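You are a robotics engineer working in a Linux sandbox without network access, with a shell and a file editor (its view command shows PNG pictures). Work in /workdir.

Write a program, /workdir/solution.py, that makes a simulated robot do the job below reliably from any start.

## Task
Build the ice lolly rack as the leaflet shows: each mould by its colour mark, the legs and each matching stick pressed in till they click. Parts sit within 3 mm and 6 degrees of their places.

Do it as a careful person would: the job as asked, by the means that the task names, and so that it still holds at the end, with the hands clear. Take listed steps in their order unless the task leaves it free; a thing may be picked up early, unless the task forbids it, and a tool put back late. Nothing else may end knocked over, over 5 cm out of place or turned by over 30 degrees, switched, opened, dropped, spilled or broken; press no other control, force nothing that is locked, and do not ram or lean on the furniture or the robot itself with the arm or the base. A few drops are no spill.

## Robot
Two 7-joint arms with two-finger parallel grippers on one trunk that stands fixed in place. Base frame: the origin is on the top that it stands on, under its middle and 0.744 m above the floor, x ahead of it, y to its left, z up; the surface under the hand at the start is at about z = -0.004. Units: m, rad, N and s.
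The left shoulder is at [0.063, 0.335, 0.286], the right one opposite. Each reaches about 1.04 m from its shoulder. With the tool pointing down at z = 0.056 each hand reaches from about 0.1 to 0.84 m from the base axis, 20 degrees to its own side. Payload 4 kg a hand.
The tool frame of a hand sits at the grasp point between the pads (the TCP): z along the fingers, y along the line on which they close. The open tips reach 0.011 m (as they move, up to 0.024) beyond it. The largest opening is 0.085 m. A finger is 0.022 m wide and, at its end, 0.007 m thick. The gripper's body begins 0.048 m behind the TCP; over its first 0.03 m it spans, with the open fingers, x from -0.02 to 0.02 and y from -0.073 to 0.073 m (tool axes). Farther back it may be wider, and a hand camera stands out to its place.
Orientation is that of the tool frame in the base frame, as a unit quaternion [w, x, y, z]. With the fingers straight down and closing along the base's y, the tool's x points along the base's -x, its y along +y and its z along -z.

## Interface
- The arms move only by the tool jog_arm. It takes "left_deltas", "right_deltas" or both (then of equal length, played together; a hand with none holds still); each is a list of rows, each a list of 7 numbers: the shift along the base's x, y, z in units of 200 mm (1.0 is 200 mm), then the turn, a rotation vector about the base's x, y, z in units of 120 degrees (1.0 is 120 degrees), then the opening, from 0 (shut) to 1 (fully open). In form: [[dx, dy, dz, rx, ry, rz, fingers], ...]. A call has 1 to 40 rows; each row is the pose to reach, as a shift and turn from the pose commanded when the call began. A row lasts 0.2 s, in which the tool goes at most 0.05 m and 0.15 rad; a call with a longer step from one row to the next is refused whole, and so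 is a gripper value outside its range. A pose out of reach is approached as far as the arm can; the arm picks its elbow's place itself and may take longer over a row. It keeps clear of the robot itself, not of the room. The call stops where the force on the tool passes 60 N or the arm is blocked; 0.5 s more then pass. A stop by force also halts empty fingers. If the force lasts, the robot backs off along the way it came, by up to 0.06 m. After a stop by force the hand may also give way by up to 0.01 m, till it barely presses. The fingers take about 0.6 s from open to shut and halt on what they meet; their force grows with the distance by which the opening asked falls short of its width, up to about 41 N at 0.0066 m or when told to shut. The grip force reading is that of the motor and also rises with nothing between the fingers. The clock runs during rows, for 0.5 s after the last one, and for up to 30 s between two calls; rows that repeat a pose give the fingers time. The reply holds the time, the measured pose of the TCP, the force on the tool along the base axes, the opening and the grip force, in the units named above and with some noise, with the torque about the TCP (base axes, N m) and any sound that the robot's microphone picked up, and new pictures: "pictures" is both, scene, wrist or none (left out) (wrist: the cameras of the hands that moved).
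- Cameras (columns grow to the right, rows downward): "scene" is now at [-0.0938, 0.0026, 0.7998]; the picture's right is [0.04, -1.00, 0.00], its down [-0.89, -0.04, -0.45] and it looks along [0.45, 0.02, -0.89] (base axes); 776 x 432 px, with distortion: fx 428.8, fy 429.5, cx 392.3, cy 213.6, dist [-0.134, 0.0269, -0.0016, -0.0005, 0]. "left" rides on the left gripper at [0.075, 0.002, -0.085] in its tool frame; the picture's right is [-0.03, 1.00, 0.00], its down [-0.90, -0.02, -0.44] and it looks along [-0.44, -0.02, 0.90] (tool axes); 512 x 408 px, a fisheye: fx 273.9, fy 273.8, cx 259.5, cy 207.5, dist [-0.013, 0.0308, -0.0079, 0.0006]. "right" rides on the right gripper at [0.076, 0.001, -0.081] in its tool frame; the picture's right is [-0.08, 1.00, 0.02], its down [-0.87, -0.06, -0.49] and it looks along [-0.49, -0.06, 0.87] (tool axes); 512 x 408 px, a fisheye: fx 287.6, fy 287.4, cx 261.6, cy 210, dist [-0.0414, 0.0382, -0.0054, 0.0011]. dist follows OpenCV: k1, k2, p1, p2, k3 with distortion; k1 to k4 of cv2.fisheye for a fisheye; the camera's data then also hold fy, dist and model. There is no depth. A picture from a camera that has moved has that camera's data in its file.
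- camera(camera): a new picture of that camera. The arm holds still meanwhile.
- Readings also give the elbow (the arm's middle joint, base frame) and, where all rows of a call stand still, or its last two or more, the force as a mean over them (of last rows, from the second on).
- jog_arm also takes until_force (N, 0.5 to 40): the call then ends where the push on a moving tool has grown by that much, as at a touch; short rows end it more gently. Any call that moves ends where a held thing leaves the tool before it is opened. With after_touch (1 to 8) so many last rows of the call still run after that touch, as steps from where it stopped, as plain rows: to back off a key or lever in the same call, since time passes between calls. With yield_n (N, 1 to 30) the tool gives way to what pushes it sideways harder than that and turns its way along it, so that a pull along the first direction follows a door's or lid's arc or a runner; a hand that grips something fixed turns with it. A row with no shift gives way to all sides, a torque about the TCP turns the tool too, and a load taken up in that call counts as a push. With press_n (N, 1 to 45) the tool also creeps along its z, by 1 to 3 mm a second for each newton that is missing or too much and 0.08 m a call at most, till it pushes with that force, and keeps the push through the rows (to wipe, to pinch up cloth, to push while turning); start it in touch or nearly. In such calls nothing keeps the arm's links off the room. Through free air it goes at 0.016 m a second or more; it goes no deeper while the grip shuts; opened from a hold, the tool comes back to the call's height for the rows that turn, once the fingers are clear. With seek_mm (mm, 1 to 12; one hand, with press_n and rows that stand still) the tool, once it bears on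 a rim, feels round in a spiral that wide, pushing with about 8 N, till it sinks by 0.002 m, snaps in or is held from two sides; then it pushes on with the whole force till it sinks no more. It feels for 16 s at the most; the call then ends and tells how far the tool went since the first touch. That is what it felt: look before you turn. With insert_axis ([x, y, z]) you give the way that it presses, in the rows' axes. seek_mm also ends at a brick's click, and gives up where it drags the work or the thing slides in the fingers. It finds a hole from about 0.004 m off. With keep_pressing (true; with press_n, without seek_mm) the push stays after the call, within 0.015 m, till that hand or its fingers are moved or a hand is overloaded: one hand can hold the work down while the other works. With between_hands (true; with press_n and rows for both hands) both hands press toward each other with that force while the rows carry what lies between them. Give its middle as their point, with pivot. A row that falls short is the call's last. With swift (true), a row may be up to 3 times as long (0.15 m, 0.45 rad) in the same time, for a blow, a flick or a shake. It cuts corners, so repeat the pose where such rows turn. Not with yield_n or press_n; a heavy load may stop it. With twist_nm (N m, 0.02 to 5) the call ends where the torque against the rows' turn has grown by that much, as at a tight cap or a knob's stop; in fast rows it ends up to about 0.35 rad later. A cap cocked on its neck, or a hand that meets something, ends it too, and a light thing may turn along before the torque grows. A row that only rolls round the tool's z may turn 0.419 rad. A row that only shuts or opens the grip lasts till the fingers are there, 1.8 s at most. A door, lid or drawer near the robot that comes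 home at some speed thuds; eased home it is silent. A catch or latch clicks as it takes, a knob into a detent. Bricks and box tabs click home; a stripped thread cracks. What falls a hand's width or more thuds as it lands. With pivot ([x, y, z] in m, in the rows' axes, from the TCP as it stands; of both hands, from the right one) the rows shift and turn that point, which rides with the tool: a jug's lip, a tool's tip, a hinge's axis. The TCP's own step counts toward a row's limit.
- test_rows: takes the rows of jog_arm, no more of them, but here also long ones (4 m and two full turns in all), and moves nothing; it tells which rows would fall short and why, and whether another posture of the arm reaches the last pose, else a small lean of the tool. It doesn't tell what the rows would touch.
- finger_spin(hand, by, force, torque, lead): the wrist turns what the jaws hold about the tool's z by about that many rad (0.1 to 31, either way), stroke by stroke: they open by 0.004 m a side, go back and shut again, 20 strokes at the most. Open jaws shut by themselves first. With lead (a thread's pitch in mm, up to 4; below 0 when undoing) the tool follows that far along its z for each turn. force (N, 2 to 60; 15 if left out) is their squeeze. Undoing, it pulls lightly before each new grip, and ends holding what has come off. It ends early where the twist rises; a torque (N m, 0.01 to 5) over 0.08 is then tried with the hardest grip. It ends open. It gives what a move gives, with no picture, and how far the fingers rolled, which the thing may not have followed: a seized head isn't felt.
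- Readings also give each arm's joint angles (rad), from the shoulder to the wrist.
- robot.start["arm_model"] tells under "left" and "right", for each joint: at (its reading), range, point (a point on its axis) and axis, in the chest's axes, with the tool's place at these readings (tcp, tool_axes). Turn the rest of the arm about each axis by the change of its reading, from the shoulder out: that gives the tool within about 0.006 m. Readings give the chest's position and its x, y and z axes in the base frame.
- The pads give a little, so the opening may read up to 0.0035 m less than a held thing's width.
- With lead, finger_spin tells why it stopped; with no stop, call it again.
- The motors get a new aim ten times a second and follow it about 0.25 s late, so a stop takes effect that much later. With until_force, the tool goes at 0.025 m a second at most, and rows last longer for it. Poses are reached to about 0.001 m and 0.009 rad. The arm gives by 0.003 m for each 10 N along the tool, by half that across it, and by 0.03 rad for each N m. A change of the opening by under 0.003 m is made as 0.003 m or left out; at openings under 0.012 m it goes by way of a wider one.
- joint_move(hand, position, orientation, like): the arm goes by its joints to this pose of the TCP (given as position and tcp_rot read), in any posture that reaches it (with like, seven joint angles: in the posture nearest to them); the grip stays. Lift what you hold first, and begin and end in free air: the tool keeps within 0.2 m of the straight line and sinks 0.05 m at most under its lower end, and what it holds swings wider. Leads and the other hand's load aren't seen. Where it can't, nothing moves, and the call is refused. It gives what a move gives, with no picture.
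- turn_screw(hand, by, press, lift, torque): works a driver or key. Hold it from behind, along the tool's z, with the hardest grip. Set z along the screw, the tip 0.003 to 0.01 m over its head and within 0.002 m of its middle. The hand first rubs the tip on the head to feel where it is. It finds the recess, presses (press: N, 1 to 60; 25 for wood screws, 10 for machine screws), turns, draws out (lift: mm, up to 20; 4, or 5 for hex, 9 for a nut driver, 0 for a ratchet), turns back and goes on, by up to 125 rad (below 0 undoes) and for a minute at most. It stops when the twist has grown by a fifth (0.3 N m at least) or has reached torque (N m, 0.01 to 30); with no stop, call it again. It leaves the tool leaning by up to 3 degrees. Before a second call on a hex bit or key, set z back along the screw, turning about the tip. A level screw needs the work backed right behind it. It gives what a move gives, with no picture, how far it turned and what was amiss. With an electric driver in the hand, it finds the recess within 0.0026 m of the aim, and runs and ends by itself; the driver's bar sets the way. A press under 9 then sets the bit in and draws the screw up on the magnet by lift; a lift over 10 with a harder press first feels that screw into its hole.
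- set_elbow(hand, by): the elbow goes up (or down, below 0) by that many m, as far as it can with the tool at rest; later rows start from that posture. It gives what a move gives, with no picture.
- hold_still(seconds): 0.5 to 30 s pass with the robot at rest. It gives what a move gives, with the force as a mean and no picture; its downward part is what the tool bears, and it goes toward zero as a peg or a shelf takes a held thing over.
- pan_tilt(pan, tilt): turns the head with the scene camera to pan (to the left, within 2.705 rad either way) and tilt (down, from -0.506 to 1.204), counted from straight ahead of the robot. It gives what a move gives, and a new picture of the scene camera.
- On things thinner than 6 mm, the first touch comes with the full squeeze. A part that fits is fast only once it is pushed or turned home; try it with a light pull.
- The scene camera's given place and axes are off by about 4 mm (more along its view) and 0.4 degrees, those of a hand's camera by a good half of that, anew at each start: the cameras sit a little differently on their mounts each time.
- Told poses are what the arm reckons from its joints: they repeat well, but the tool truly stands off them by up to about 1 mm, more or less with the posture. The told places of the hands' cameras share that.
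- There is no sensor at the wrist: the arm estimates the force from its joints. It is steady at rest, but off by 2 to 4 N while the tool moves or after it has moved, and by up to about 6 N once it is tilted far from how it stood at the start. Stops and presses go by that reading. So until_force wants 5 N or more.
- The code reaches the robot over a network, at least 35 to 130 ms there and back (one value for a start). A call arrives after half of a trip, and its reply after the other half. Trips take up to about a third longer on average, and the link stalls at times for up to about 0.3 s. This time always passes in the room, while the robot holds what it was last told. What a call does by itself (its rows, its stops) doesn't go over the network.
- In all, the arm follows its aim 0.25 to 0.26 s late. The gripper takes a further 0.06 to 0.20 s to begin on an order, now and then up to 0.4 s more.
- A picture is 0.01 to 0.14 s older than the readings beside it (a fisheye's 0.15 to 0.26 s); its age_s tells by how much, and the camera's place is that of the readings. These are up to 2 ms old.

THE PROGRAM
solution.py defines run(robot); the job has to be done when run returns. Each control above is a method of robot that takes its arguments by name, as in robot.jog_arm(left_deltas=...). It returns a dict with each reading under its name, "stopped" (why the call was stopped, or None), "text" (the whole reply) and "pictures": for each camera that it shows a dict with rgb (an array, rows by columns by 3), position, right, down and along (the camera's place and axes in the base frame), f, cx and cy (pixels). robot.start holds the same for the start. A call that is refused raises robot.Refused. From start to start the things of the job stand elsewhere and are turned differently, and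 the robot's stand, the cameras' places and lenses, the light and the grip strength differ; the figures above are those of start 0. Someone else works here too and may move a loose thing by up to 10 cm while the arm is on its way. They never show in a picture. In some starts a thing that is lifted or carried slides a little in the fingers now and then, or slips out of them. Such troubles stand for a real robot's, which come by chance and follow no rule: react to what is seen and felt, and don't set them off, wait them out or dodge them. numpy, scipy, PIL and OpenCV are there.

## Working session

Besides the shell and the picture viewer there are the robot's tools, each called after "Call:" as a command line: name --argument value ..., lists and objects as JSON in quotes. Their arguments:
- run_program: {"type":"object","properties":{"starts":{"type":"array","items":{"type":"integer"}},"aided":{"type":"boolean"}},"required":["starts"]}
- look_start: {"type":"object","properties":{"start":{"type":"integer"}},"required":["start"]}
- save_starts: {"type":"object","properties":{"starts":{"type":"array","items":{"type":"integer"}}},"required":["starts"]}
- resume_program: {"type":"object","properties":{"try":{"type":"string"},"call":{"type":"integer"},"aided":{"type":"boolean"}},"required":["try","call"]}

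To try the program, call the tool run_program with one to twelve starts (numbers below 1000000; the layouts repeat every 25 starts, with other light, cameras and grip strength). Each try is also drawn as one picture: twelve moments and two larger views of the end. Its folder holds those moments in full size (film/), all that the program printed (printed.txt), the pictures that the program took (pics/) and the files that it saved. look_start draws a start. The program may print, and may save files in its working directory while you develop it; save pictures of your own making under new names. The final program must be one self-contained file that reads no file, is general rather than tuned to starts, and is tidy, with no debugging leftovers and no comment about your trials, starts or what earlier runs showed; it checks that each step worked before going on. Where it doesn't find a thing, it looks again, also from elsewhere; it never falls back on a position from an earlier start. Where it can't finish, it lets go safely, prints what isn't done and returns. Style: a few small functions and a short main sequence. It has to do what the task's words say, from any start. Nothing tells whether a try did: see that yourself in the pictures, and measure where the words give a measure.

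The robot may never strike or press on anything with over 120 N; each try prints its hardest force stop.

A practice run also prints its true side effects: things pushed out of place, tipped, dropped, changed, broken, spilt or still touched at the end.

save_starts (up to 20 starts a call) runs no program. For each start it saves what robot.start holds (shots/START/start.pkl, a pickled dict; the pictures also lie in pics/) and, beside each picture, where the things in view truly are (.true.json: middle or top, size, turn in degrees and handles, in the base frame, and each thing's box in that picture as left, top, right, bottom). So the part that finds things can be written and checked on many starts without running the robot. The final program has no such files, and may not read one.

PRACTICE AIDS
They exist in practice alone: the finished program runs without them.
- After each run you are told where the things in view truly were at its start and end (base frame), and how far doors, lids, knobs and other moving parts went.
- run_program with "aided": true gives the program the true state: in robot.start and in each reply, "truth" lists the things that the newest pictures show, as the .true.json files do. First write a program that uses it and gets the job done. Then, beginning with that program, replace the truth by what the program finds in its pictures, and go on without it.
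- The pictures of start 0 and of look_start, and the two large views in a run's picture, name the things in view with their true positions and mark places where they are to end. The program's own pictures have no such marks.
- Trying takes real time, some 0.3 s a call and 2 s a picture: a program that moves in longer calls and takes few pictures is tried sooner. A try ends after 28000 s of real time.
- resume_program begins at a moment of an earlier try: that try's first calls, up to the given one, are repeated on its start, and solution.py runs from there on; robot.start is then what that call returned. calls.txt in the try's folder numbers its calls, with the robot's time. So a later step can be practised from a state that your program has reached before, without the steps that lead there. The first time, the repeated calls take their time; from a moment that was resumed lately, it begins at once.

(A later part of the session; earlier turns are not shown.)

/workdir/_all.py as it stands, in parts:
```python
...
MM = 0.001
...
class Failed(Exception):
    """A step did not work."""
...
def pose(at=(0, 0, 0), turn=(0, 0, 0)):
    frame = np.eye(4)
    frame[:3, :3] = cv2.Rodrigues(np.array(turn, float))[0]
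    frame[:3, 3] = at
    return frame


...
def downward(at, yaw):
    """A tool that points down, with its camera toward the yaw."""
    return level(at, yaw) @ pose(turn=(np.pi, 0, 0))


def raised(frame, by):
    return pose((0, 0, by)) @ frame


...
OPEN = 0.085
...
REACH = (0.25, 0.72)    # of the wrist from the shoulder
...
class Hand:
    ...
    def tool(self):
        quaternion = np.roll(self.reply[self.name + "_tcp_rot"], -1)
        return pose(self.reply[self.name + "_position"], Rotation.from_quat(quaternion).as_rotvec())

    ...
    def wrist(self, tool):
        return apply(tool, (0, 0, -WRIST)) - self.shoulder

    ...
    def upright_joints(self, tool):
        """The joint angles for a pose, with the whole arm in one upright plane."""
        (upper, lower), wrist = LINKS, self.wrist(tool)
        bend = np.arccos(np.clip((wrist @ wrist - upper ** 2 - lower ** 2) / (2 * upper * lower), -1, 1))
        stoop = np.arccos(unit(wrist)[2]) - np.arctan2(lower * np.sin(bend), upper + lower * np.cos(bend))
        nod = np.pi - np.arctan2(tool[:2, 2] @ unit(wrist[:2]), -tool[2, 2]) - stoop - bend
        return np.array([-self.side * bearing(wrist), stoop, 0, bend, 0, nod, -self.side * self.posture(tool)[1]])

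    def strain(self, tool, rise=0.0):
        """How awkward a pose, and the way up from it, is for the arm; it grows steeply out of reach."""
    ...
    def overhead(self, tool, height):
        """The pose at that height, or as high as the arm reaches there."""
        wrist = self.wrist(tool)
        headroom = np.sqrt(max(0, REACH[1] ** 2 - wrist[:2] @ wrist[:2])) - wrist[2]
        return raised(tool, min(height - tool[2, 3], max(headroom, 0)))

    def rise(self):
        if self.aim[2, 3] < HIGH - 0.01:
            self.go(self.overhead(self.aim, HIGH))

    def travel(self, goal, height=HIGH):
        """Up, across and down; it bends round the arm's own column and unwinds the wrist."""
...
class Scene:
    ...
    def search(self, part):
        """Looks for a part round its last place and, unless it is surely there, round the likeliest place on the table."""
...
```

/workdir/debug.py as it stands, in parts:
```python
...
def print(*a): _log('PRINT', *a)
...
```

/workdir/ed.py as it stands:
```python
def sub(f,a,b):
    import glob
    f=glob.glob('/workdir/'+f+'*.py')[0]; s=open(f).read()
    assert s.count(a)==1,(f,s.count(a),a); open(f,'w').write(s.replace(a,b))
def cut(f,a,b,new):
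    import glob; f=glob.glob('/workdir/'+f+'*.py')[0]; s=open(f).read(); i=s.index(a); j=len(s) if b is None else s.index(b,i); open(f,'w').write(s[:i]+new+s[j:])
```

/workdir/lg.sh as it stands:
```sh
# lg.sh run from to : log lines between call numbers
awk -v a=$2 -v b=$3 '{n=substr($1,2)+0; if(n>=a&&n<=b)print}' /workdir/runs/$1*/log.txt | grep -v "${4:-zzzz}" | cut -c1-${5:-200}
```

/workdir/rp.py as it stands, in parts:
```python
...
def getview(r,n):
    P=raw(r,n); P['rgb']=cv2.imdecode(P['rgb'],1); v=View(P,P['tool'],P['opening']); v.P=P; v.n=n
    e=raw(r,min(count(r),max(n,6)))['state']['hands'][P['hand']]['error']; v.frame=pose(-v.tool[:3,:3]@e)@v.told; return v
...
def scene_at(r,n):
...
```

```bash
cd /workdir && cat debug.py; cat build.sh; cat xf.py xa.py; cat ed.py
```

```text
# ======== debug wrapper
import pickle as _pk, time as _time, traceback as _tb, sys as _sys
np.set_printoptions(suppress=True, precision=4, linewidth=200)
_D = {'n': 0, 'calls': 0, 'truth': {}, 'clock': 0, 'scene': None}
def _log(*a):
    with open('log.txt', 'a') as f: _print(f"[{_D['calls']} {_D['clock']:.0f}]", *a, file=f)
_print = print
def print(*a): _log('PRINT', *a)
def _p(F): return 'None' if F is None else f"({F[0,3]*1e3:.1f},{F[1,3]*1e3:.1f},{F[2,3]*1e3:.1f} yaw {np.degrees(bearing(F[:,0])):.1f} tilt {np.degrees(tilt_of(F)):.1f})"
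def _err(thing, F=None):
    F = thing.frame if F is None else F
    if F is None: return ''
    pts = thing.bulk.points; c = apply(F, (pts.min(0) + pts.max(0)) / 2)
    ts = [t for t in _D['truth'].values() if thing.name in t['name']]
    if not ts: return ''
    t = min(ts, key=lambda t: norm(c - t['centre']))
    return f"err {((c - t['centre']) * 1e3).round(1)} dyaw {wrap(np.degrees(bearing(F[:,0])) - t.get('turn', t.get('yaw', 0)), 90):.1f} truetilt {t.get('tilt')} age {_D['n'] - t['n']}"
class _Robot:
    def __init__(s, r): s._r = r; s.start = r.start; s.Refused = r.Refused; _D['last'] = r.start
    def __getattr__(s, name):
        def call(**kw):
            try: rep = getattr(s._r, name)(**kw)
            except s.Refused as e: _log('   REFUSED', name, str(e)[:200], _D['last'][kw.get('hand', 'left') + '_joint angles']); raise
            _D['calls'] += 1; _D['clock'] = rep.get('clock', 0)
            if rep.get('truth'):
                if any('leg' in t['name'] for t in rep['truth']):
                    new = [t for t in rep['truth'] if 'leg' in t['name']]
                    if len(new) == 2: _D['truth'] = {k: t for k, t in _D['truth'].items() if 'leg' not in t['name']}
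                for t in rep['truth']: _D['truth'][t['name'], round(t['centre'][1], 2) if 'leg' in t['name'] else 0] = dict(t, n=_D['n'] + 1)
            h = kw.get('hand') or ('left' if 'left_deltas' in kw else 'right')
            opts = {k: v for k, v in kw.items() if 'deltas' not in k and k not in ('pictures', 'insert_axis')}
            if name == 'set_elbow': _log('   set_elbow', h, _D['last'][h + '_elbow'], '->', rep[h + '_elbow'], np.subtract(rep[h + '_position'], _D['last'][h + '_position']) * 1e3, rep['stopped'])
            elif name == 'joint_move': _log('   joint_move', h, _D['last'][h + '_joint angles'], '->', rep[h + '_joint angles'], (np.subtract(rep[h + '_position'], kw['position']) * 1e3).round(1), rep['stopped'])
            elif opts or rep.get('stopped') or rep.get('heard'):
                _log('  ', h, opts, 'pos', rep[h + '_position'], 'F', rep[h + '_ft_force'], 'open', rep[h + '_opening'], 'heard', rep.get('heard'), str(rep.get('stopped')).split('): ')[-1].split('; the comm')[0].replace('the force on the tool changed by as much as was asked', 'TOUCH'))
            if h == 'right' and _D['scene'] and rep['right_elbow'][1] < _D['scene'].middle[1] - 0.53: _log('   ELBOW', rep['right_elbow'], _D['scene'].middle)
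            _D['last'] = rep
            return rep
        return call
def _wrap(owner, name, after=None, before=None):
    g = globals(); old = getattr(owner, name) if owner else g[name]
    def new(*a, **k):
        if before: before(*a, **k)
        t = _time.time(); out = old(*a, **k); _D['dt'] = _time.time() - t
        if after: after(out, *a, **k)
        return out
    setattr(owner, name, new) if owner else g.__setitem__(name, new)
def _state():
    sc = _D['scene']
    return dict(sockets=[114 * np.sign(l.seat[0, 3]) for l in sc.legs], things=[(t.name, t.frame, t.built) for t in sc.things], table=sc.table, middle=sc.middle, size=_D.get('size'),
                hands={h.name: dict(error=h.camera_error, part=sc.things.index(h.part) if h.part else None, hold=h.hold, grip=h.jaws, purpose=h.purpose, aim=h.aim) for h in sc.hands})
def _looked(view, hand):
    P = dict(hand.reply['pictures'][hand.name]); P['rgb'] = cv2.imencode('.png', P['rgb'])[1]
    P.update(tool=hand.tool, opening=hand.opening, hand=hand.name, truth=hand.reply.get('truth'), state=_state(), call=_D['calls'])
    _D['n'] += 1; view.n = _D['n']; _pk.dump(P, open(f"v{_D['n']:03d}.pkl", 'wb'))
    _log('  view', _D['n'], hand.name, _p(hand.tool))
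_wrap(Hand, 'look', _looked)
_wrap(Hand, 'calibrate', lambda o, h, v: _log('calib', h.name, h.camera_error * 1e3))
def _played(ok, hand, frames, **k):
    if not ok and _sys._getframe(2).f_code.co_name != 'rub' and not k.get('until_force') and not k.get('press_n'): _log('   SHORT', hand.name, 'want', _p(frames[-1]), 'got', _p(hand.tool), hand.reply[hand.name + '_joint angles'], [l for l in hand.reply['text'].split('\n') if not l.startswith(('left_', 'right_', 'chest', 'clock', 'head'))])
_wrap(Hand, 'play', _played)
_wrap(Hand, 'rub', lambda o, h, g: _log('   rub', round(o * 1e3, 1)))
_wrap(Scene, 'refresh', before=lambda sc, *a: _log('REFRESH'))
_wrap(Scene, 'find_rack', before=lambda sc: _log('FIND_RACK'))
_wrap(Hand, 'feel', lambda o, *a: _log('  feel left', round(o * 1e3, 1)))
_wrap(Scene, '__init__', lambda o, s, r: _D.update(scene=s))
_wrap(Scene, 'measure_base', lambda o, s, *a: (_D.update(size=o), _log('base', o, _p(s.base.frame), 'table', s.table)))
_wrap(Scene, 'map_ground', lambda o, s, *a: _pk.dump((s.bare, s.spots), open('ground.pkl', 'wb')))
def _fitted(m, shape, frame, views, *a, **k):
    who = _sys._getframe(2).f_code.co_name
    if who in ('recognise', '<listcomp>', 'calibrate', 'best_of', 'measure_base') or not _D['scene']: return
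    for _k in (3, 4, 5):
        if who in ('nearby', 'check', 'still_there'): who = _sys._getframe(_k).f_code.co_name
    th = [t for t in _D['scene'].things if shape in [l.shape for l in (t.look, *t.fallen, t.close) if l]]
    d, r = change(frame, m.frame)
    _log('  fit', who, th[0].name if th else '?', f'sup {m.support:.2f} seen {m.seen:.0f}', 'moved', (d * 1e3).round(1), np.degrees(r).round(1), _err(th[0], m.frame) if th else '')
_wrap(None, 'fit', _fitted)
_wrap(None, 'recognise', lambda m, look, *a: [_log('  recognise', th.name, 'FALLEN' * (look is not th.look), f"sup {m.support:.2f} seen {m.seen:.0f}", _p(m.frame), _err(th, m.frame), f"{_D['dt']:.1f}s") for th in _D['scene'].things if any(look is l for l in (th.look, *th.fallen))])
_wrap(None, 'best_grip', lambda g, sc, part, *a: _log('  grip', part.name, 'NONE') if g.hand is None else _log('  grip', part.name, g.hand.name, _p(g.tool), f"w {g.width*1e3:.1f} cost {g.cost:.2f} crowd {crowding(sc, g.tool, g.width):.2f} out {(change(g.tool,g.out@g.tool)[0][:2]*1e3).round()} {np.degrees(bearing(g.out[:,0])):.0f} {g.purpose} at {(apply(inv(part.frame) @ g.tool, (0, 0, .024)) * 1e3).round()} {_D['dt']:.1f}s"))
_wrap(None, 'grasp', lambda o, part, g: _log('  grasped', part.name, g.hand.opening, 'expected', round(g.width, 4)))
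for _n in ('build_in', 'hand_over', 'lay_down', 'line_up', 'make_room'):
    _wrap(None, _n, before=lambda sc, *a, _n=_n: _log(_n.upper(), *[getattr(x, 'name', x) for x in a]))
_run = run
def run(robot):
    try: _run(_Robot(robot))
    except Exception: _log(_tb.format_exc()); _print('CRASH')
    _log('END')
cd /workdir
python - "$@" <<'P'
import glob,sys
src='\n\n'.join(open(f).read() for f in sorted(glob.glob('/workdir/p[0-9]_*.py')))
if len(sys.argv)>1: src+='\n\n'+''.join(open('/workdir/'+f+'.py').read() for f in sys.argv[1:])
open('/workdir/solution.py','w').write(src)
compile(src,'solution.py','exec')
P
# ======== practice only: opens the fingers on purpose to rehearse the recovery
_F = dict(due=None, count={}, rng=None)
def _arm_fault(o, part, g):
    sc = _D['scene']
    if _F['rng'] is None:
        _F['rng'] = rng = np.random.default_rng(int(abs(sc.middle[0] * 1e8)))
        _F['victims'] = _victims(sc, rng); _log('VICTIMS', [p.name for p in _F['victims']])
    if part in _F['victims'] and g.purpose == 'seat':
        _F['due'] = (part, _D['clock'] + _F['rng'].uniform(*_DELAY))
_wrap(None, 'grasp', _arm_fault)
_play = Hand.play
def _faulty(self, frames, **options):
    if _F['due'] and self.part is _F['due'][0] and not options.get('press_n') and not options.get('pictures') and not self.clicked and self.jaws == 0:
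        k = int((_F['due'][1] - _D['clock']) / 0.2)
        if k < len(frames):
            part, k = self.part, max(k, 1)
            _F['due'] = None; _F['victims'].remove(part)
            frames = list(frames[:min(k + 3, 34)]); frames += [frames[-1]] * 6
            rows = [np.hstack([s / 0.2, t / np.radians(120), min(1, (self.opening + 0.008) / OPEN) * (j >= min(k, 31))]).tolist() for j, (s, t) in enumerate(change(self.aim, f) for f in frames)]
            self.part = None
            self.reply = self.robot.jog_arm(**{self.name + '_deltas': rows}, **options); self.aim = self.tool
            self.set_jaws(self.opening + 0.008); self.set_jaws(0)
            self.part = part; _log('FAULT', part.name, _p(self.tool), self.opening)
            return self.arrived(self.aim)
    return _play(self, frames, **options)
Hand.play = _faulty
_DELAY = (1.0, 14)
TRIES = 5
def _victims(sc, rng):
    return [sc.legs[rng.integers(2)]] + [sc.plate] * int(rng.integers(2)) + [sc.moulds[k] for k in rng.choice(8, 2, replace=False)] + [sc.sticks[k] for k in rng.choice(4, 2, replace=False)]
def _run(robot):
    scene = Scene(robot)
    attempt(scene, Scene.survey)
    for part in scene.parts[:15]:
        if not part.anchor.built or _D['calls'] > 1500: continue
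        try:
            if not scene.plate.built: attempt(scene, make_room, part)
            attempt(scene, build_in, part, done=lambda: part.built or _D['calls'] > 1500)
        except (Failed, robot.Refused) as trouble:
            print('stopped', part.name, trouble)
            for hand in scene.hands: withdraw(scene, hand)
            if not scene.plate.built: break
    _log('MISSING', [p.name for p in scene.parts[:15] if not p.built])
def sub(f,a,b):
    import glob
    f=glob.glob('/workdir/'+f+'*.py')[0]; s=open(f).read()
    assert s.count(a)==1,(f,s.count(a),a); open(f,'w').write(s.replace(a,b))
def cut(f,a,b,new):
    import glob; f=glob.glob('/workdir/'+f+'*.py')[0]; s=open(f).read(); i=s.index(a); j=len(s) if b is None else s.index(b,i); open(f,'w').write(s[:i]+new+s[j:])
```

```bash
cd /workdir; for d in runs/032_start*; do echo $d $(grep -c snap $d/log.txt) $(grep PRINT $d/log.txt | cut -c1-80 | tr '\n' '|' | cut -c1-300) $(tail -1 $d/log.txt); done; sh lg.sh 032_start713 817 862 "SHORT\|recognise\|joint_move" 200; echo;  sh lg.sh 032_start722 721 772 "SHORT\|recognise\|joint_move" 200
```

```text
runs/032_start700 10 [583 1170] PRINT the blue stick is caught; trying again| [998 2073] END
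runs/032_start704 10 [794 1609] END
runs/032_start707 10 [871 1815] END
runs/032_start708 10 [843 1750] END
runs/032_start713 10 [834 1715] PRINT the orange stick did not go home; trying again| [949 1978] END
runs/032_start714 10 [953 1946] END
runs/032_start715 1 [103 216] PRINT the leg slipped out of the fingers; trying again|[349 734] PRINT the plate slipped out of the fingers; trying again|[368 768] PRINT the leg jams; trying again|[383 795] PRINT the leg jams; trying again|[442 906] PRINT the leg jams; trying again|[458 934] PRINT the leg jams; trying ag [695 1386] END
runs/032_start719 10 [850 1706] END
runs/032_start720 0 [100 218] PRINT the leg slipped out of the fingers; trying again|[132 296] PRINT the fingers missed the leg; trying again|[149 335] PRINT the fingers missed the leg; trying again|[176 394] PRINT the left arm did not get where it should; trying again|[178 396] PRINT the left arm did not get where it [196 430] END
runs/032_start722 10 [260 556] PRINT the right arm did not get where it should; trying again|[261 557] PRINT the right arm did not get where it should; trying again|[746 1537] PRINT the pink stick did not go home; trying again| [966 2000] END
runs/032_start723 10 [812 1606] END
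runs/032_start724 10 [840 1764] END
[817 1675]   grasped orange stick 0.0108 expected 0.0105
[819 1678] LINE_UP left
[823 1685]   view 98 left (191.6,-182.4,251.6 yaw -5.7 tilt 179.8)
[823 1685]   fit line_up orange stick sup 0.79 seen 37 moved [-0.6  0.3 -2.3] [-0.1 -0.6 -0. ] err [-0.4  0.1 -4.1] dyaw -1.7 truetilt 1 age 0
[823 1685]   fit line_up orange mould sup 0.84 seen 52 moved [ 0.9 -0.6  0. ] [ 0.  -0.  -0.1] err [0.7 0.2 1.1] dyaw 0.3 truetilt 0 age 0
[825 1689]    left {'until_force': 8} pos [0.2214, -0.2086, 0.2005] F [-0.7, -0.8, 2.1] open 0.0104 heard None None
[826 1695]    left {'until_force': 6} pos [0.2211, -0.2089, 0.1661] F [-0.7, -0.2, 2.3] open 0.0104 heard None TOUCH
[827 1696]    left {'until_force': 6} pos [0.2211, -0.209, 0.1661] F [-1.0, -0.3, 1.0] open 0.0104 heard None TOUCH
[827 1696]   feel left 19.5
[828 1702]    left {'press_n': 10, 'seek_mm': 5} pos [0.2246, -0.2071, 0.1603] F [-1.8, -0.7, 1.8] open 0.0104 heard None it sank and bears again, or is held from two sides
[829 1704]    left {'press_n': 18} pos [0.2249, -0.2082, 0.1601] F [-2.7, 1.9, 18.3] open 0.0104 heard None None
[830 1707]    left {'press_n': 30} pos [0.2247, -0.2088, 0.16] F [-3.7, 5.5, 29.2] open 0.0104 heard None None
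[831 1709]    left {'press_n': 45} pos [0.2244, -0.2098, 0.1594] F [-5.9, 9.1, 45.2] open 0.0108 heard None None
[832 1712]    left {'press_n': 1} pos [0.2248, -0.2076, 0.1606] F [-0.7, -1.0, 1.0] open 0.0104 heard None None
[834 1715] PRINT the orange stick did not go home; trying again
[835 1716] BUILD_IN orange stick
[835 1716]   grip orange stick right (219.5,-208.3,156.3 yaw -5.7 tilt 179.7) w 10.5 cost 0.15 crowd 0.00 out [0. 0.] 0 seat at [-0. -0. 12.] 0.1s
[842 1729]   view 99 right (247.1,-186.8,214.8 yaw 80.2 tilt 179.9)
[847 1736]   view 100 right (247.0,-186.3,214.4 yaw -5.5 tilt 179.8)
[847 1736]   fit inspect orange stick sup 0.39 seen 79 moved [ 2.4 -1.   1.1] [ 0.4 -0.3  0.1] err [-0.9 -1.9 -1.9] dyaw -2.6 truetilt 8 age 0
[847 1736]   grip orange stick right (221.7,-209.5,157.4 yaw -5.6 tilt 179.1) w 10.5 cost 0.15 crowd 0.00 out [0. 0.] 0 seat at [-0. -0. 12.] 0.1s
[850 1742]    right {'until_force': 8} pos [0.2214, -0.2093, 0.1751] F [-1.8, -0.2, 1.9] open 0.0204 heard None None
[851 1746]    right {'until_force': 6} pos [0.2219, -0.2091, 0.157] F [-0.4, 0.5, 0.3] open 0.0204 heard None None
[851 1746]   feel left 0.6
[852 1748]   grasped orange stick 0.0104 expected 0.0105
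[853 1762]    right {'press_n': 10, 'seek_mm': 5} pos [0.2164, -0.2101, 0.1563] F [0.2, 2.5, 1.3] open 0.0104 heard snap it sank and bears again, or is held from two sides
[854 1765]    right {'press_n': 1} pos [0.2163, -0.2102, 0.1564] F [0.5, 2.3, 1.1] open 0.0104 heard None None
[857 1769] BUILD_IN yellow stick
[857 1769]   grip yellow stick left (435.2,242.4,53.0 yaw -113.0 tilt 180.0) w 14.3 cost 0.75 crowd 0.01 out [ 35. -20.] 0 pass at [  1.  -9. -40.] 1.1s

[721 1478]   grasped pink stick 0.0112 expected 0.011
[727 1493] LINE_UP right
[735 1506]   view 87 right (303.0,56.7,257.9 yaw 2.1 tilt 179.7)
[735 1506]   fit line_up pink stick sup 0.78 seen 36 moved [-1.2  0.4 -1.2] [-0.   0.5  0. ] 
[735 1506]   fit line_up pink mould sup 0.84 seen 52 moved [-0.2  0.5  0. ] [ 0.   0.  -0.1] err [-0.7  0.6  1.7] dyaw -0.1 truetilt 0 age 0
[737 1511]    right {'until_force': 8} pos [0.3347, 0.0359, 0.2024] F [-0.2, -0.8, 0.5] open 0.0109 heard None None
[738 1516]    right {'until_force': 6} pos [0.3349, 0.036, 0.1773] F [2.7, -0.3, 0.5] open 0.0109 heard None TOUCH
[739 1517]    right {'until_force': 6} pos [0.335, 0.0362, 0.1773] F [2.9, -0.1, 0.4] open 0.0109 heard None TOUCH
[739 1517]   feel left 29.0
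[740 1524]    right {'press_n': 10, 'seek_mm': 5} pos [0.3386, 0.0372, 0.165] F [0.8, 0.1, 2.6] open 0.0109 heard None it sank and bears again, or is held from two sides
[741 1527]    right {'press_n': 18} pos [0.339, 0.0376, 0.1645] F [-0.9, -3.8, 16.6] open 0.0109 heard None None
[742 1529]    right {'press_n': 30} pos [0.3381, 0.0381, 0.1636] F [-4.5, -6.9, 28.5] open 0.0109 heard None None
[743 1532]    right {'press_n': 45} pos [0.3378, 0.0378, 0.1625] F [-6.9, -12.1, 44.2] open 0.0109 heard None None
[744 1534]    right {'press_n': 1} pos [0.3384, 0.0376, 0.1635] F [1.0, 1.3, -0.2] open 0.0109 heard None None
[746 1537] PRINT the pink stick did not go home; trying again
[747 1538] BUILD_IN pink stick
[747 1538]   grip pink stick left (333.5,36.3,158.8 yaw 1.9 tilt 179.7) w 11.0 cost 0.17 crowd 0.00 out [0. 0.] 0 seat at [ 0.  0. 12.] 0.1s
[753 1550]   view 88 left (333.7,36.3,210.3 yaw -83.8 tilt 179.9)
[758 1557]   view 89 left (333.4,36.7,210.0 yaw 2.1 tilt 179.8)
[758 1557]   fit inspect pink stick sup 0.53 seen 75 moved [4.  1.2 0.7] [ 0.4 -0.1  0.1] 
[758 1557]   grip pink stick left (337.5,37.2,159.5 yaw 2.0 tilt 179.4) w 11.0 cost 0.17 crowd 0.00 out [0. 0.] 0 seat at [ 0. -0. 12.] 0.1s
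[761 1562]    left {'until_force': 8} pos [0.3377, 0.0367, 0.1775] F [0.6, 1.1, 0.2] open 0.0211 heard None None
[762 1567]    left {'until_force': 6} pos [0.3378, 0.0374, 0.1594] F [0.2, -0.1, 0.8] open 0.0211 heard None None
[762 1567]   feel left 0.4
[763 1568]   grasped pink stick 0.0109 expected 0.011
[765 1571] LINE_UP left
[767 1573]   view 90 left (302.8,57.4,258.1 yaw 2.1 tilt 179.8)
[767 1573]   fit line_up pink stick sup 0.68 seen 34 moved [-0.9 -0.   3.3] [ 0.  -0.3 -0. ] 
[767 1573]   fit line_up pink mould sup 0.84 seen 52 moved [0.5 1.  0. ] [ 0.   0.  -0.3] err [-0.2  0.7  1.7] dyaw -0.4 truetilt 0 age 0
[769 1578]    left {'until_force': 8} pos [0.3359, 0.0373, 0.1974] F [0.5, -1.5, 0.4] open 0.0109 heard None None
[770 1584]    left {'until_force': 6} pos [0.3357, 0.0372, 0.1592] F [-0.2, 0.2, 0.1] open 0.0109 heard None TOUCH
[771 1585]    left {'until_force': 6} pos [0.3357, 0.0372, 0.1592] F [0.1, 0.3, -0.3] open 0.0109 heard None TOUCH
[771 1585]   feel left 15.6
[772 1592]    left {'press_n': 10, 'seek_mm': 5} pos [0.3316, 0.0345, 0.1588] F [1.7, -0.6, -1.0] open 0.0109 heard snap it sank and bears again, or is held from two sides
```

```bash
cd /workdir && cat rp.py | head -70; cat > t54.py <<'E'
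from rp import *
import _all
from _all import *
sc=scene_at('runs/032_start722',35)
v=getview('runs/032_start722',35)
T=v.tool
for z in (0.21,0.25,0.28,0.29,0.3):
    t=raised(T,z-T[2,3]); print(z, sc.right.upright_joints(t).round(3), norm(sc.right.wrist(t)))
E
python t54.py
```

```text
from dev import *
import _all
class Fake:
    start=pickle.load(open('/workdir/shots/0/start.pkl','rb'))
def rundir(r): return sorted(glob.glob(f'/workdir/runs/*{r}' if 'start' in str(r) else f'/workdir/runs/*_start{r}/ground.pkl'))[-1].replace('/ground.pkl','')
def raw(r,n): return pickle.load(open(f'{rundir(r)}/v{n:03d}.pkl','rb'))
def count(r): return len(glob.glob(rundir(r)+'/v*.pkl'))
def getview(r,n):
    P=raw(r,n); P['rgb']=cv2.imdecode(P['rgb'],1); v=View(P,P['tool'],P['opening']); v.P=P; v.n=n
    e=raw(r,min(count(r),max(n,6)))['state']['hands'][P['hand']]['error']; v.frame=pose(-v.tool[:3,:3]@e)@v.told; return v
def getviews(r,a,b): return [getview(r,n) for n in range(a,b+1)]
def scene_at(r,n):
    st=raw(r,n)['state']; sc=Scene(Fake); sc.table,sc.middle=st['table'],st['middle']; size=sc.size=st['size']
    sc.base=make_base(size); sc.base.frame=st['things'][0][1]
    sc.stand,plate=make_stand("stick stand", size, 70, (6, 16), 0),make_plate(size,sc.base)
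    sc.legs=[make_leg(size,sc.base,k) for k in st.get('sockets',SOCKETS)]; sc.moulds=[make_mould(size,plate,c) for c in HUES]; sc.sticks=[make_stick(size,m,c) for m,c in zip(sc.moulds,HUES)]
    sc.plate, sc.site = plate, make_site(size, sc.base)
    sc.holder=make_stand('mould stand',size,44,(25,44),60); sc.things=[sc.base,make_leaflet(),sc.stand,sc.holder]+sc.parts
    if len(st['things'])<4 or st['things'][3][0]!='mould stand':
        hf=rundir(r)+'/holder.pkl'; st['things'].insert(3,('mould stand',pickle.load(open(hf,'rb')) if os.path.exists(hf) else None,False))
        for H in st['hands'].values(): H['part']=H['part'] and H['part']+1
    sc.left.bound=sc.middle[1]-.25
    for t,(name,F,inr) in zip(sc.things,st['things']):
        assert t.name==name; t.frame=F
        t.built=inr
    for h in sc.hands:
        H=st['hands'][h.name]; h.aim=H['aim']; h.hold=H['hold']; h.part=None if H['part'] is None else sc.things[H['part']]
    sc.room = level(sc.things[1].frame[:3, 3], bearing(sc.things[1].frame[:, 0]))
    if os.path.exists(rundir(r)+'/ground.pkl'): sc.bare,sc.spots=pickle.load(open(rundir(r)+'/ground.pkl','rb'))
    sc.get=lambda n:[t for t in sc.things if t.name==n][0]
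    return sc
def pf(F): return 'None' if F is None else f"({F[0,3]*1e3:.1f},{F[1,3]*1e3:.1f},{F[2,3]*1e3:.1f} yaw {np.degrees(bearing(F[:,0])):.1f} tilt {np.degrees(tilt_of(F)):.1f})"
if __name__=='__main__':
    # rp.py run scale cols n1 n2 ... [name filter]
    r=sys.argv[1]; scale=float(sys.argv[2]); cols=int(sys.argv[3]); ns=[int(a) for a in sys.argv[4:] if a.isdigit()]; names=[a for a in sys.argv[4:] if not a.isdigit()]
    ims=[]
    for n in ns:
        v=getview(r,n); items=[]
        if names:
            sc=scene_at(r,n) if len(v.P['state']['things'])>5 and v.P['state']['things'][2][1] is not None else scene_at(r,18) if count(r)>17 else pickle.load(open(f'sv/{r[-3:]}.pkl','rb')); sc.screened([v],*[t for t in sc.others() if any(k in t.name or k=='all' for k in names)]); items=[((t.look if t.stands or not t.fallen else t.fallen[0]).shape,t.frame) for t in sc.others() if any(k in t.name or k=='all' for k in names)]
        ims.append(label(draw(v,items,scale)[::-1,::-1],n))
    sheet(ims,cols)
def crop(v,items,at,half=60,scale=4,gain=130):
    i=draw(v,items,scale,gain); u,w=(v.project(np.array(at))*scale).astype(int); h=int(half*scale)
    i=cv2.copyMakeBorder(i,h,h,h,h,cv2.BORDER_CONSTANT); u=np.clip(u,0,512*scale-1); w=np.clip(w,0,408*scale-1); return i[int(w):int(w)+2*h,int(u):int(u)+2*h][::-1,::-1]
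def truth_of(v,name):
    ts=[t for t in v.P['truth'] or [] if name in t['name']]; return ts[0] if ts else NoneTraceback (most recent call last):
  File "/workdir/t54.py", line 4, in <module>
    sc=scene_at('runs/032_start722',35)
  File "/workdir/rp.py", line 13, in scene_at
    st=raw(r,n)['state']; sc=Scene(Fake); sc.table,sc.middle=st['table'],st['middle']; size=sc.size=st['size']
       ~~~^^^^^
  File "/workdir/rp.py", line 6, in raw
    def raw(r,n): return pickle.load(open(f'{rundir(r)}/v{n:03d}.pkl','rb'))
                                             ~~~~~~^^^
  File "/workdir/rp.py", line 5, in rundir
    def rundir(r): return sorted(glob.glob(f'/workdir/runs/*{r}' if 'start' in str(r) else f'/workdir/runs/*_start{r}/ground.pkl'))[-1].replace('/ground.pkl','')
                          ~~~~~~~~~~~~~~~~~~~~~~~~~~~~~~~~~~~~~~~~~~~~~~~~~~~~~~~~~~~~~~~~~~~~~~~~~~~~~~~~~~~~~~~~~~~~~~~~~~~~~~~~~^^^^
IndexError: list index out of range
```

```bash
cd /workdir && sed -i "s#runs/032#032#" t54.py && python t54.py
```

```text
0.21 [1.208 0.934 0.    0.803 0.    1.856 0.507] 0.6778246502827331
0.25 [1.208 0.918 0.    0.707 0.    1.968 0.507] 0.6905997729679965
0.28 [1.208 0.918 0.    0.613 0.    2.062 0.507] 0.7015264705218559
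0.29 [1.208 0.92  0.    0.576 0.    2.097 0.507] 0.7054146555863345
0.3 [1.208 0.924 0.    0.535 0.    2.133 0.507] 0.7094225001993676
```

```bash
cd /workdir && cat > e20.py <<'E'
from ed import sub, cut
cut('p4','    def overhead(self, tool, height):','    def rise(self):','''    def overhead(self, tool, height):
        """The pose at that height, or as high as the arm reaches there."""
        high = raised(tool, height - tool[2, 3])
        while high[2, 3] > tool[2, 3] and (norm(self.wrist(high)) > REACH[1] or self.upright_joints(high)[5] > NOD):
            high = raised(high, -min(3 * MM, high[2, 3] - tool[2, 3]))
        return high

''')
sub('p4','COLUMN = 0.15 ','NOD = 2.02              # how far the wrist bends\nCOLUMN = 0.15 ')
sub('p4','(nod - 2.02) / 5','(nod - NOD) / 5')
sub('p4','''                part, self.part = self.part, None
                if self.clicked:
''','''                part, self.part = self.part, None
                part.dropped = not self.clicked
                if self.clicked:
''')
sub('p3','''    offers: int = 0             # how often it was brought to its place
''','''    offers: int = 0             # how often it was brought to its place
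    dropped: bool = False       # whether it has fallen since it was last seen
''')
sub('p5','''            raise Failed(f"the {part.name} is not to be seen")
        part.frame = frame
''','''            raise Failed(f"the {part.name} is not to be seen")
        part.frame, part.dropped = frame, False
''')
sub('p7','''    """Does a step, and does it again where it fails."""''','''    """Does a step; where it fails, finds what has been dropped and does the step again."""''')
sub('p7','''                hand.rise()
            return None if''','''                hand.rise()
            for part in scene.parts:
                if part.dropped:
                    scene.search(part)
            return None if''')
sub('p7','''    left.purpose, right.jaws = "carry", OPEN
''','''    left.purpose, right.jaws = "carry", OPEN
    if left.aim[1, 3] < ready[1, 3]:
        left.travel(ready)
''')
E
cp p4_hand.py /tmp/p4_old.py; python e20.py; cat dev.py | head -20
cat > t55.py <<'E'
from rp import *
import _all,re
from _all import *
sc=scene_at('032_start722',35)
def old(self,tool,height):
    wrist = self.wrist(tool)
    headroom = np.sqrt(max(0, REACH[1] ** 2 - wrist[:2] @ wrist[:2])) - wrist[2]
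    return raised(tool, min(height - tool[2, 3], max(headroom, 0)))
h=sc.left
for lean in (0,.22,.44,.66):
    print(lean,[ (r,int(old(h,T,.3)[2,3]*1e3),int(h.overhead(T,.3)[2,3]*1e3), round(h.strain(T,.09),1)) for r in (.25,.3,.35,.4,.45,.5,.55,.6,.65) for T in [pose((h.shoulder[0]+r,h.shoulder[1],0.03),(0,lean,0))@downward((0,0,0),0)]])
E
python t55.py
```

```text
import glob,pickle,sys,time,os
src=''.join(open(f).read()+'\n\n' for f in sorted(glob.glob('/workdir/p[0-9]_*.py')))
if open('/workdir/_all.py').read()!=src: open('/workdir/_all.tmp%d'%os.getpid(),'w').write(src); os.replace('/workdir/_all.tmp%d'%os.getpid(),'/workdir/_all.py')
from _all import *
np.set_printoptions(suppress=True,precision=4,linewidth=200)
def load(f): return pickle.load(open(sorted(glob.glob(f))[0],'rb'))
def told(P):
    T=np.eye(4); T[:3,:3]=Rotation.from_matrix(np.column_stack([P['right'],P['down'],P['along']])).as_matrix(); T[:3,3]=P['position']; return T
def tool(P):
    T=np.eye(4); T[:3,3],T[:3,:3]=P['tool']; return T
def draw(view,items,scale=2,gain=130):
    i=cv2.resize(np.clip(view.rgb*gain,0,255).astype(np.uint8)[...,::-1],None,fx=scale,fy=scale,interpolation=cv2.INTER_CUBIC).copy()
    for shape,frame in items:
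        p=apply(frame,shape.outline(apply(inv(frame),view.frame[:3,3]))[0]); uv=view.project(p); ok=view.sees(p,uv)
        for (u,v),k in zip((uv+0.5)*scale-0.5,ok):
            if abs(u)<5000 and abs(v)<5000: cv2.circle(i,(int(round(u)),int(round(v))),1 if scale>1.5 else 0,(0,255,255) if k else (255,0,255),-1)
    return i
def sheet(ims,cols,out='v/m.png'):
    h=max(i.shape[0] for i in ims); w=max(i.shape[1] for i in ims); M=np.zeros(((len(ims)+cols-1)//cols*h,cols*w,3),np.uint8)
    for k,i in enumerate(ims): M[k//cols*h:k//cols*h+i.shape[0],k%cols*w:k%cols*w+i.shape[1]]=i if i.ndim==3 else i[...,None]
0 [(0.25, 300, 300, np.float64(0.0)), (0.3, 300, 300, np.float64(0.0)), (0.35, 300, 300, np.float64(0.0)), (0.4, 300, 300, np.float64(0.0)), (0.45, 300, 300, np.float64(0.0)), (0.5, 300, 300, np.float64(0.0)), (0.55, 300, 300, np.float64(0.0)), (0.6, 300, 300, np.float64(0.0)), (0.65, 285, 285, np.float64(0.0))]
0.22 [(0.25, 300, 300, np.float64(0.0)), (0.3, 300, 300, np.float64(0.0)), (0.35, 300, 300, np.float64(0.0)), (0.4, 300, 300, np.float64(0.0)), (0.45, 300, 300, np.float64(0.0)), (0.5, 300, 300, np.float64(0.0)), (0.55, 300, 300, np.float64(0.0)), (0.6, 252, 252, np.float64(0.1)), (0.65, 41, 38, np.float64(23.1))]
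0.44 [(0.25, 300, 300, np.float64(0.0)), (0.3, 300, 300, np.float64(0.0)), (0.35, 300, 300, np.float64(0.0)), (0.4, 300, 300, np.float64(0.0)), (0.45, 300, 300, np.float64(0.0)), (0.5, 300, 282, np.float64(0.0)), (0.55, 236, 209, np.float64(0.5)), (0.6, 30, 30, np.float64(60.9)), (0.65, 30, 30, np.float64(145.2))]
0.66 [(0.25, 300, 300, np.float64(0.0)), (0.3, 300, 300, np.float64(0.0)), (0.35, 300, 300, np.float64(0.0)), (0.4, 300, 285, np.float64(0.0)), (0.45, 300, 230, np.float64(0.0)), (0.5, 246, 146, np.float64(0.6)), (0.55, 40, 30, np.float64(129.5)), (0.6, 40, 30, np.float64(152.6)), (0.65, 40, 30, np.float64(254.1))]
```

```bash
cd /workdir && grep -h -B4 "grasped" runs/02[5-9]_*/log.txt runs/03*/log.txt | grep " grip " | awk '{print}' > /tmp/g.txt; python - <<'E'
import re,sys
sys.path.insert(0,'/workdir')
from rp import *
sc=scene_at('032_start722',35)
n=0
for l in open('/tmp/g.txt'):
    m=re.search(r'(left|right) \(([-\d.]+),([-\d.]+),([-\d.]+) yaw ([-\d.]+) tilt ([-\d.]+)',l)
    if not m: continue
    n+=1
    h=getattr(sc,m[1]); x,y,z,yaw,tilt=map(float,m.groups()[1:])
    if tilt>170: continue
    out=[]
    for s in (1,-1):
        T=downward(np.array([x,y,z])/1e3,np.radians(yaw))@pose(turn=(0,s*np.radians(180-tilt),0))
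        out.append((int(h.overhead(T,.3)[2,3]*1e3),round(float(h.strain(T,.09)),1)))
    if any(o[0]<270 and o[1]<5 for o in out): print(l.strip()[:150],out)
print(n)
E
```

```text
1500
```

```bash
cd /workdir && sh build.sh debug && cp p[1-7]_*.py bak/
```

```text
(no output)
```

Call:
run_program --starts '[801,802,803,805,806,809,810,811,812,816,715,720]' --aided true

```text
start 801: the simulator could not run this start; take another

start 802: the simulator could not run this start; take another

start 803: the simulator could not run this start; take another

start 805: the simulator could not run this start; take another

start 806: the simulator could not run this start; take another

start 809: the simulator could not run this start; take another

start 810: the simulator could not run this start; take another

start 811: the simulator could not run this start; take another

start 812: the simulator could not run this start; take another

start 816: the simulator could not run this start; take another

start 715: the simulator could not run this start; take another

start 720: the simulator could not run this start; take another
```

```bash
cd /workdir; df -h . /tmp; du -sh runs; ls runs | tail -15; ls runs/033* 2>/dev/null | head; free -m; python -c "import solution"
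```

```text
Filesystem      Size  Used Avail Use% Mounted on
/dev/vda        252G  9.6G   72G  12% /
/dev/vda        252G  9.6G   72G  12% /
7.9G	runs
032_start722
032_start723
032_start724
033_start715
033_start720
033_start801
033_start802
033_start803
033_start805
033_start806
033_start809
033_start810
033_start811
033_start812
033_start816
runs/033_start715:
ground.pkl
log.txt
pics
printed.txt
solution.py
v001.pkl
v002.pkl
v003.pkl
v004.pkl
               total        used        free      shared  buff/cache   available
Mem:            3984         383        3584          13         268        3601
Swap:              0           0           0
```

```bash
cd /workdir && for d in runs/033_*; do echo $d $(ls $d | wc -l) $(stat -c %y $d/log.txt | cut -c12-19) $(tail -1 $d/log.txt | cut -c1-150) $(cat $d/printed.txt | head -3); done; dmesg 2>/dev/null | tail -8; uptime; ps aux --sort=-rss | head -5 | cut -c1-200
```

```text
runs/033_start715 22 22:36:31 [84 149] recognise green mould sup 0.54 seen 64 (414.7,-177.3,96.6 yaw 15.1 tilt 0.1) err [ 1.8 -1.3 -1.6] dyaw -1.9 truetilt 0 age 0 2.5s
runs/033_start720 22 22:36:08 [77 140] recognise green mould sup 0.68 seen 112 (323.9,-417.4,96.8 yaw -4.0 tilt 0.0) err [-0.1 0.6 1.8] dyaw -1.0 truetilt 0 age 0 15.6s
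runs/033_start801 22 22:36:27 [80 142] recognise green mould sup 0.57 seen 62 (455.5,-158.7,96.3 yaw -166.3 tilt 0.0) err [-0.5 0.3 -0.5] dyaw 0.7 truetilt 0 age 0 2.5s
runs/033_start802 22 22:36:21 [82 147] recognise green stick sup 0.53 seen 72 (403.1,75.9,59.2 yaw -175.4 tilt 2.4) err [-0.1 2.2 -2.6] dyaw -0.4 truetilt 0 age 0 10.7s
runs/033_start803 22 22:36:33 [82 154] recognise green mould sup 0.63 seen 74 (447.9,-152.8,100.9 yaw -176.9 tilt 0.0) err [-0.1 0.2 1. ] dyaw -1.9 truetilt 0 age 0 2.5s
runs/033_start805 22 22:35:59 [79 140] recognise green mould sup 0.70 seen 82 (392.6,-385.5,105.0 yaw -177.9 tilt 0.0) err [-0.3 0.5 1.2] dyaw -1.9 truetilt 0 age 0 19.2s
runs/033_start806 22 22:35:52 [84 152] recognise green mould sup 0.59 seen 70 (384.4,-150.3,103.6 yaw -175.5 tilt 0.0) err [-0.6 -0.3 -0.7] dyaw -0.5 truetilt 0 age 0 17.8s
runs/033_start809 22 22:36:23 [81 152] recognise green mould sup 0.68 seen 73 (497.6,-251.1,106.5 yaw -174.9 tilt 0.0) err [-0.4 0.9 0.2] dyaw 0.1 truetilt 0 age 0 11.9s
runs/033_start810 22 22:33:45 [79 140] recognise green mould sup 0.68 seen 74 (413.4,-402.8,98.8 yaw -165.8 tilt 0.0) err [0.4 0.2 2.5] dyaw 0.2 truetilt 0 age 0 19.3s
runs/033_start811 22 22:36:12 [82 150] recognise green mould sup 0.70 seen 77 (361.8,-134.7,95.6 yaw 175.0 tilt 0.0) err [-1.2 -0.7 0.6] dyaw -0.0 truetilt 0 age 0 13.1s
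runs/033_start812 22 22:36:18 [81 148] recognise green mould sup 0.55 seen 76 (331.7,-107.1,100.7 yaw 16.6 tilt 0.0) err [ 0.7 -1.1 -0.1] dyaw 6.6 truetilt 0 age 0 13.9s
runs/033_start816 22 22:36:20 [81 151] recognise green mould sup 0.66 seen 65 (436.7,-81.0,88.5 yaw 175.6 tilt 0.0) err [-0.3 -1. -2.8] dyaw 2.6 truetilt 0 age 0 10.3s
 22:36:46 up 15:45,  0 users,  load average: 10.32, 15.18, 11.28
USER       PID %CPU %MEM    VSZ   RSS TTY      STAT START   TIME COMMAND
root         1  0.5  0.3  67728 15436 ?        S<Ll 06:51   5:15 /process_api --firecracker-init --addr 0.0.0.0:2024 --max-ws-buffer-size 32768 --block-local-connections --log-vsock-port 5002 --contro
agent      474  0.0  0.1   6308  4396 ?        Ss   06:51   0:01 bash /dev/fd/3
agent    15023  0.0  0.1   7112  4240 ?        R    22:36   0:00 ps aux --sort=-rss
```

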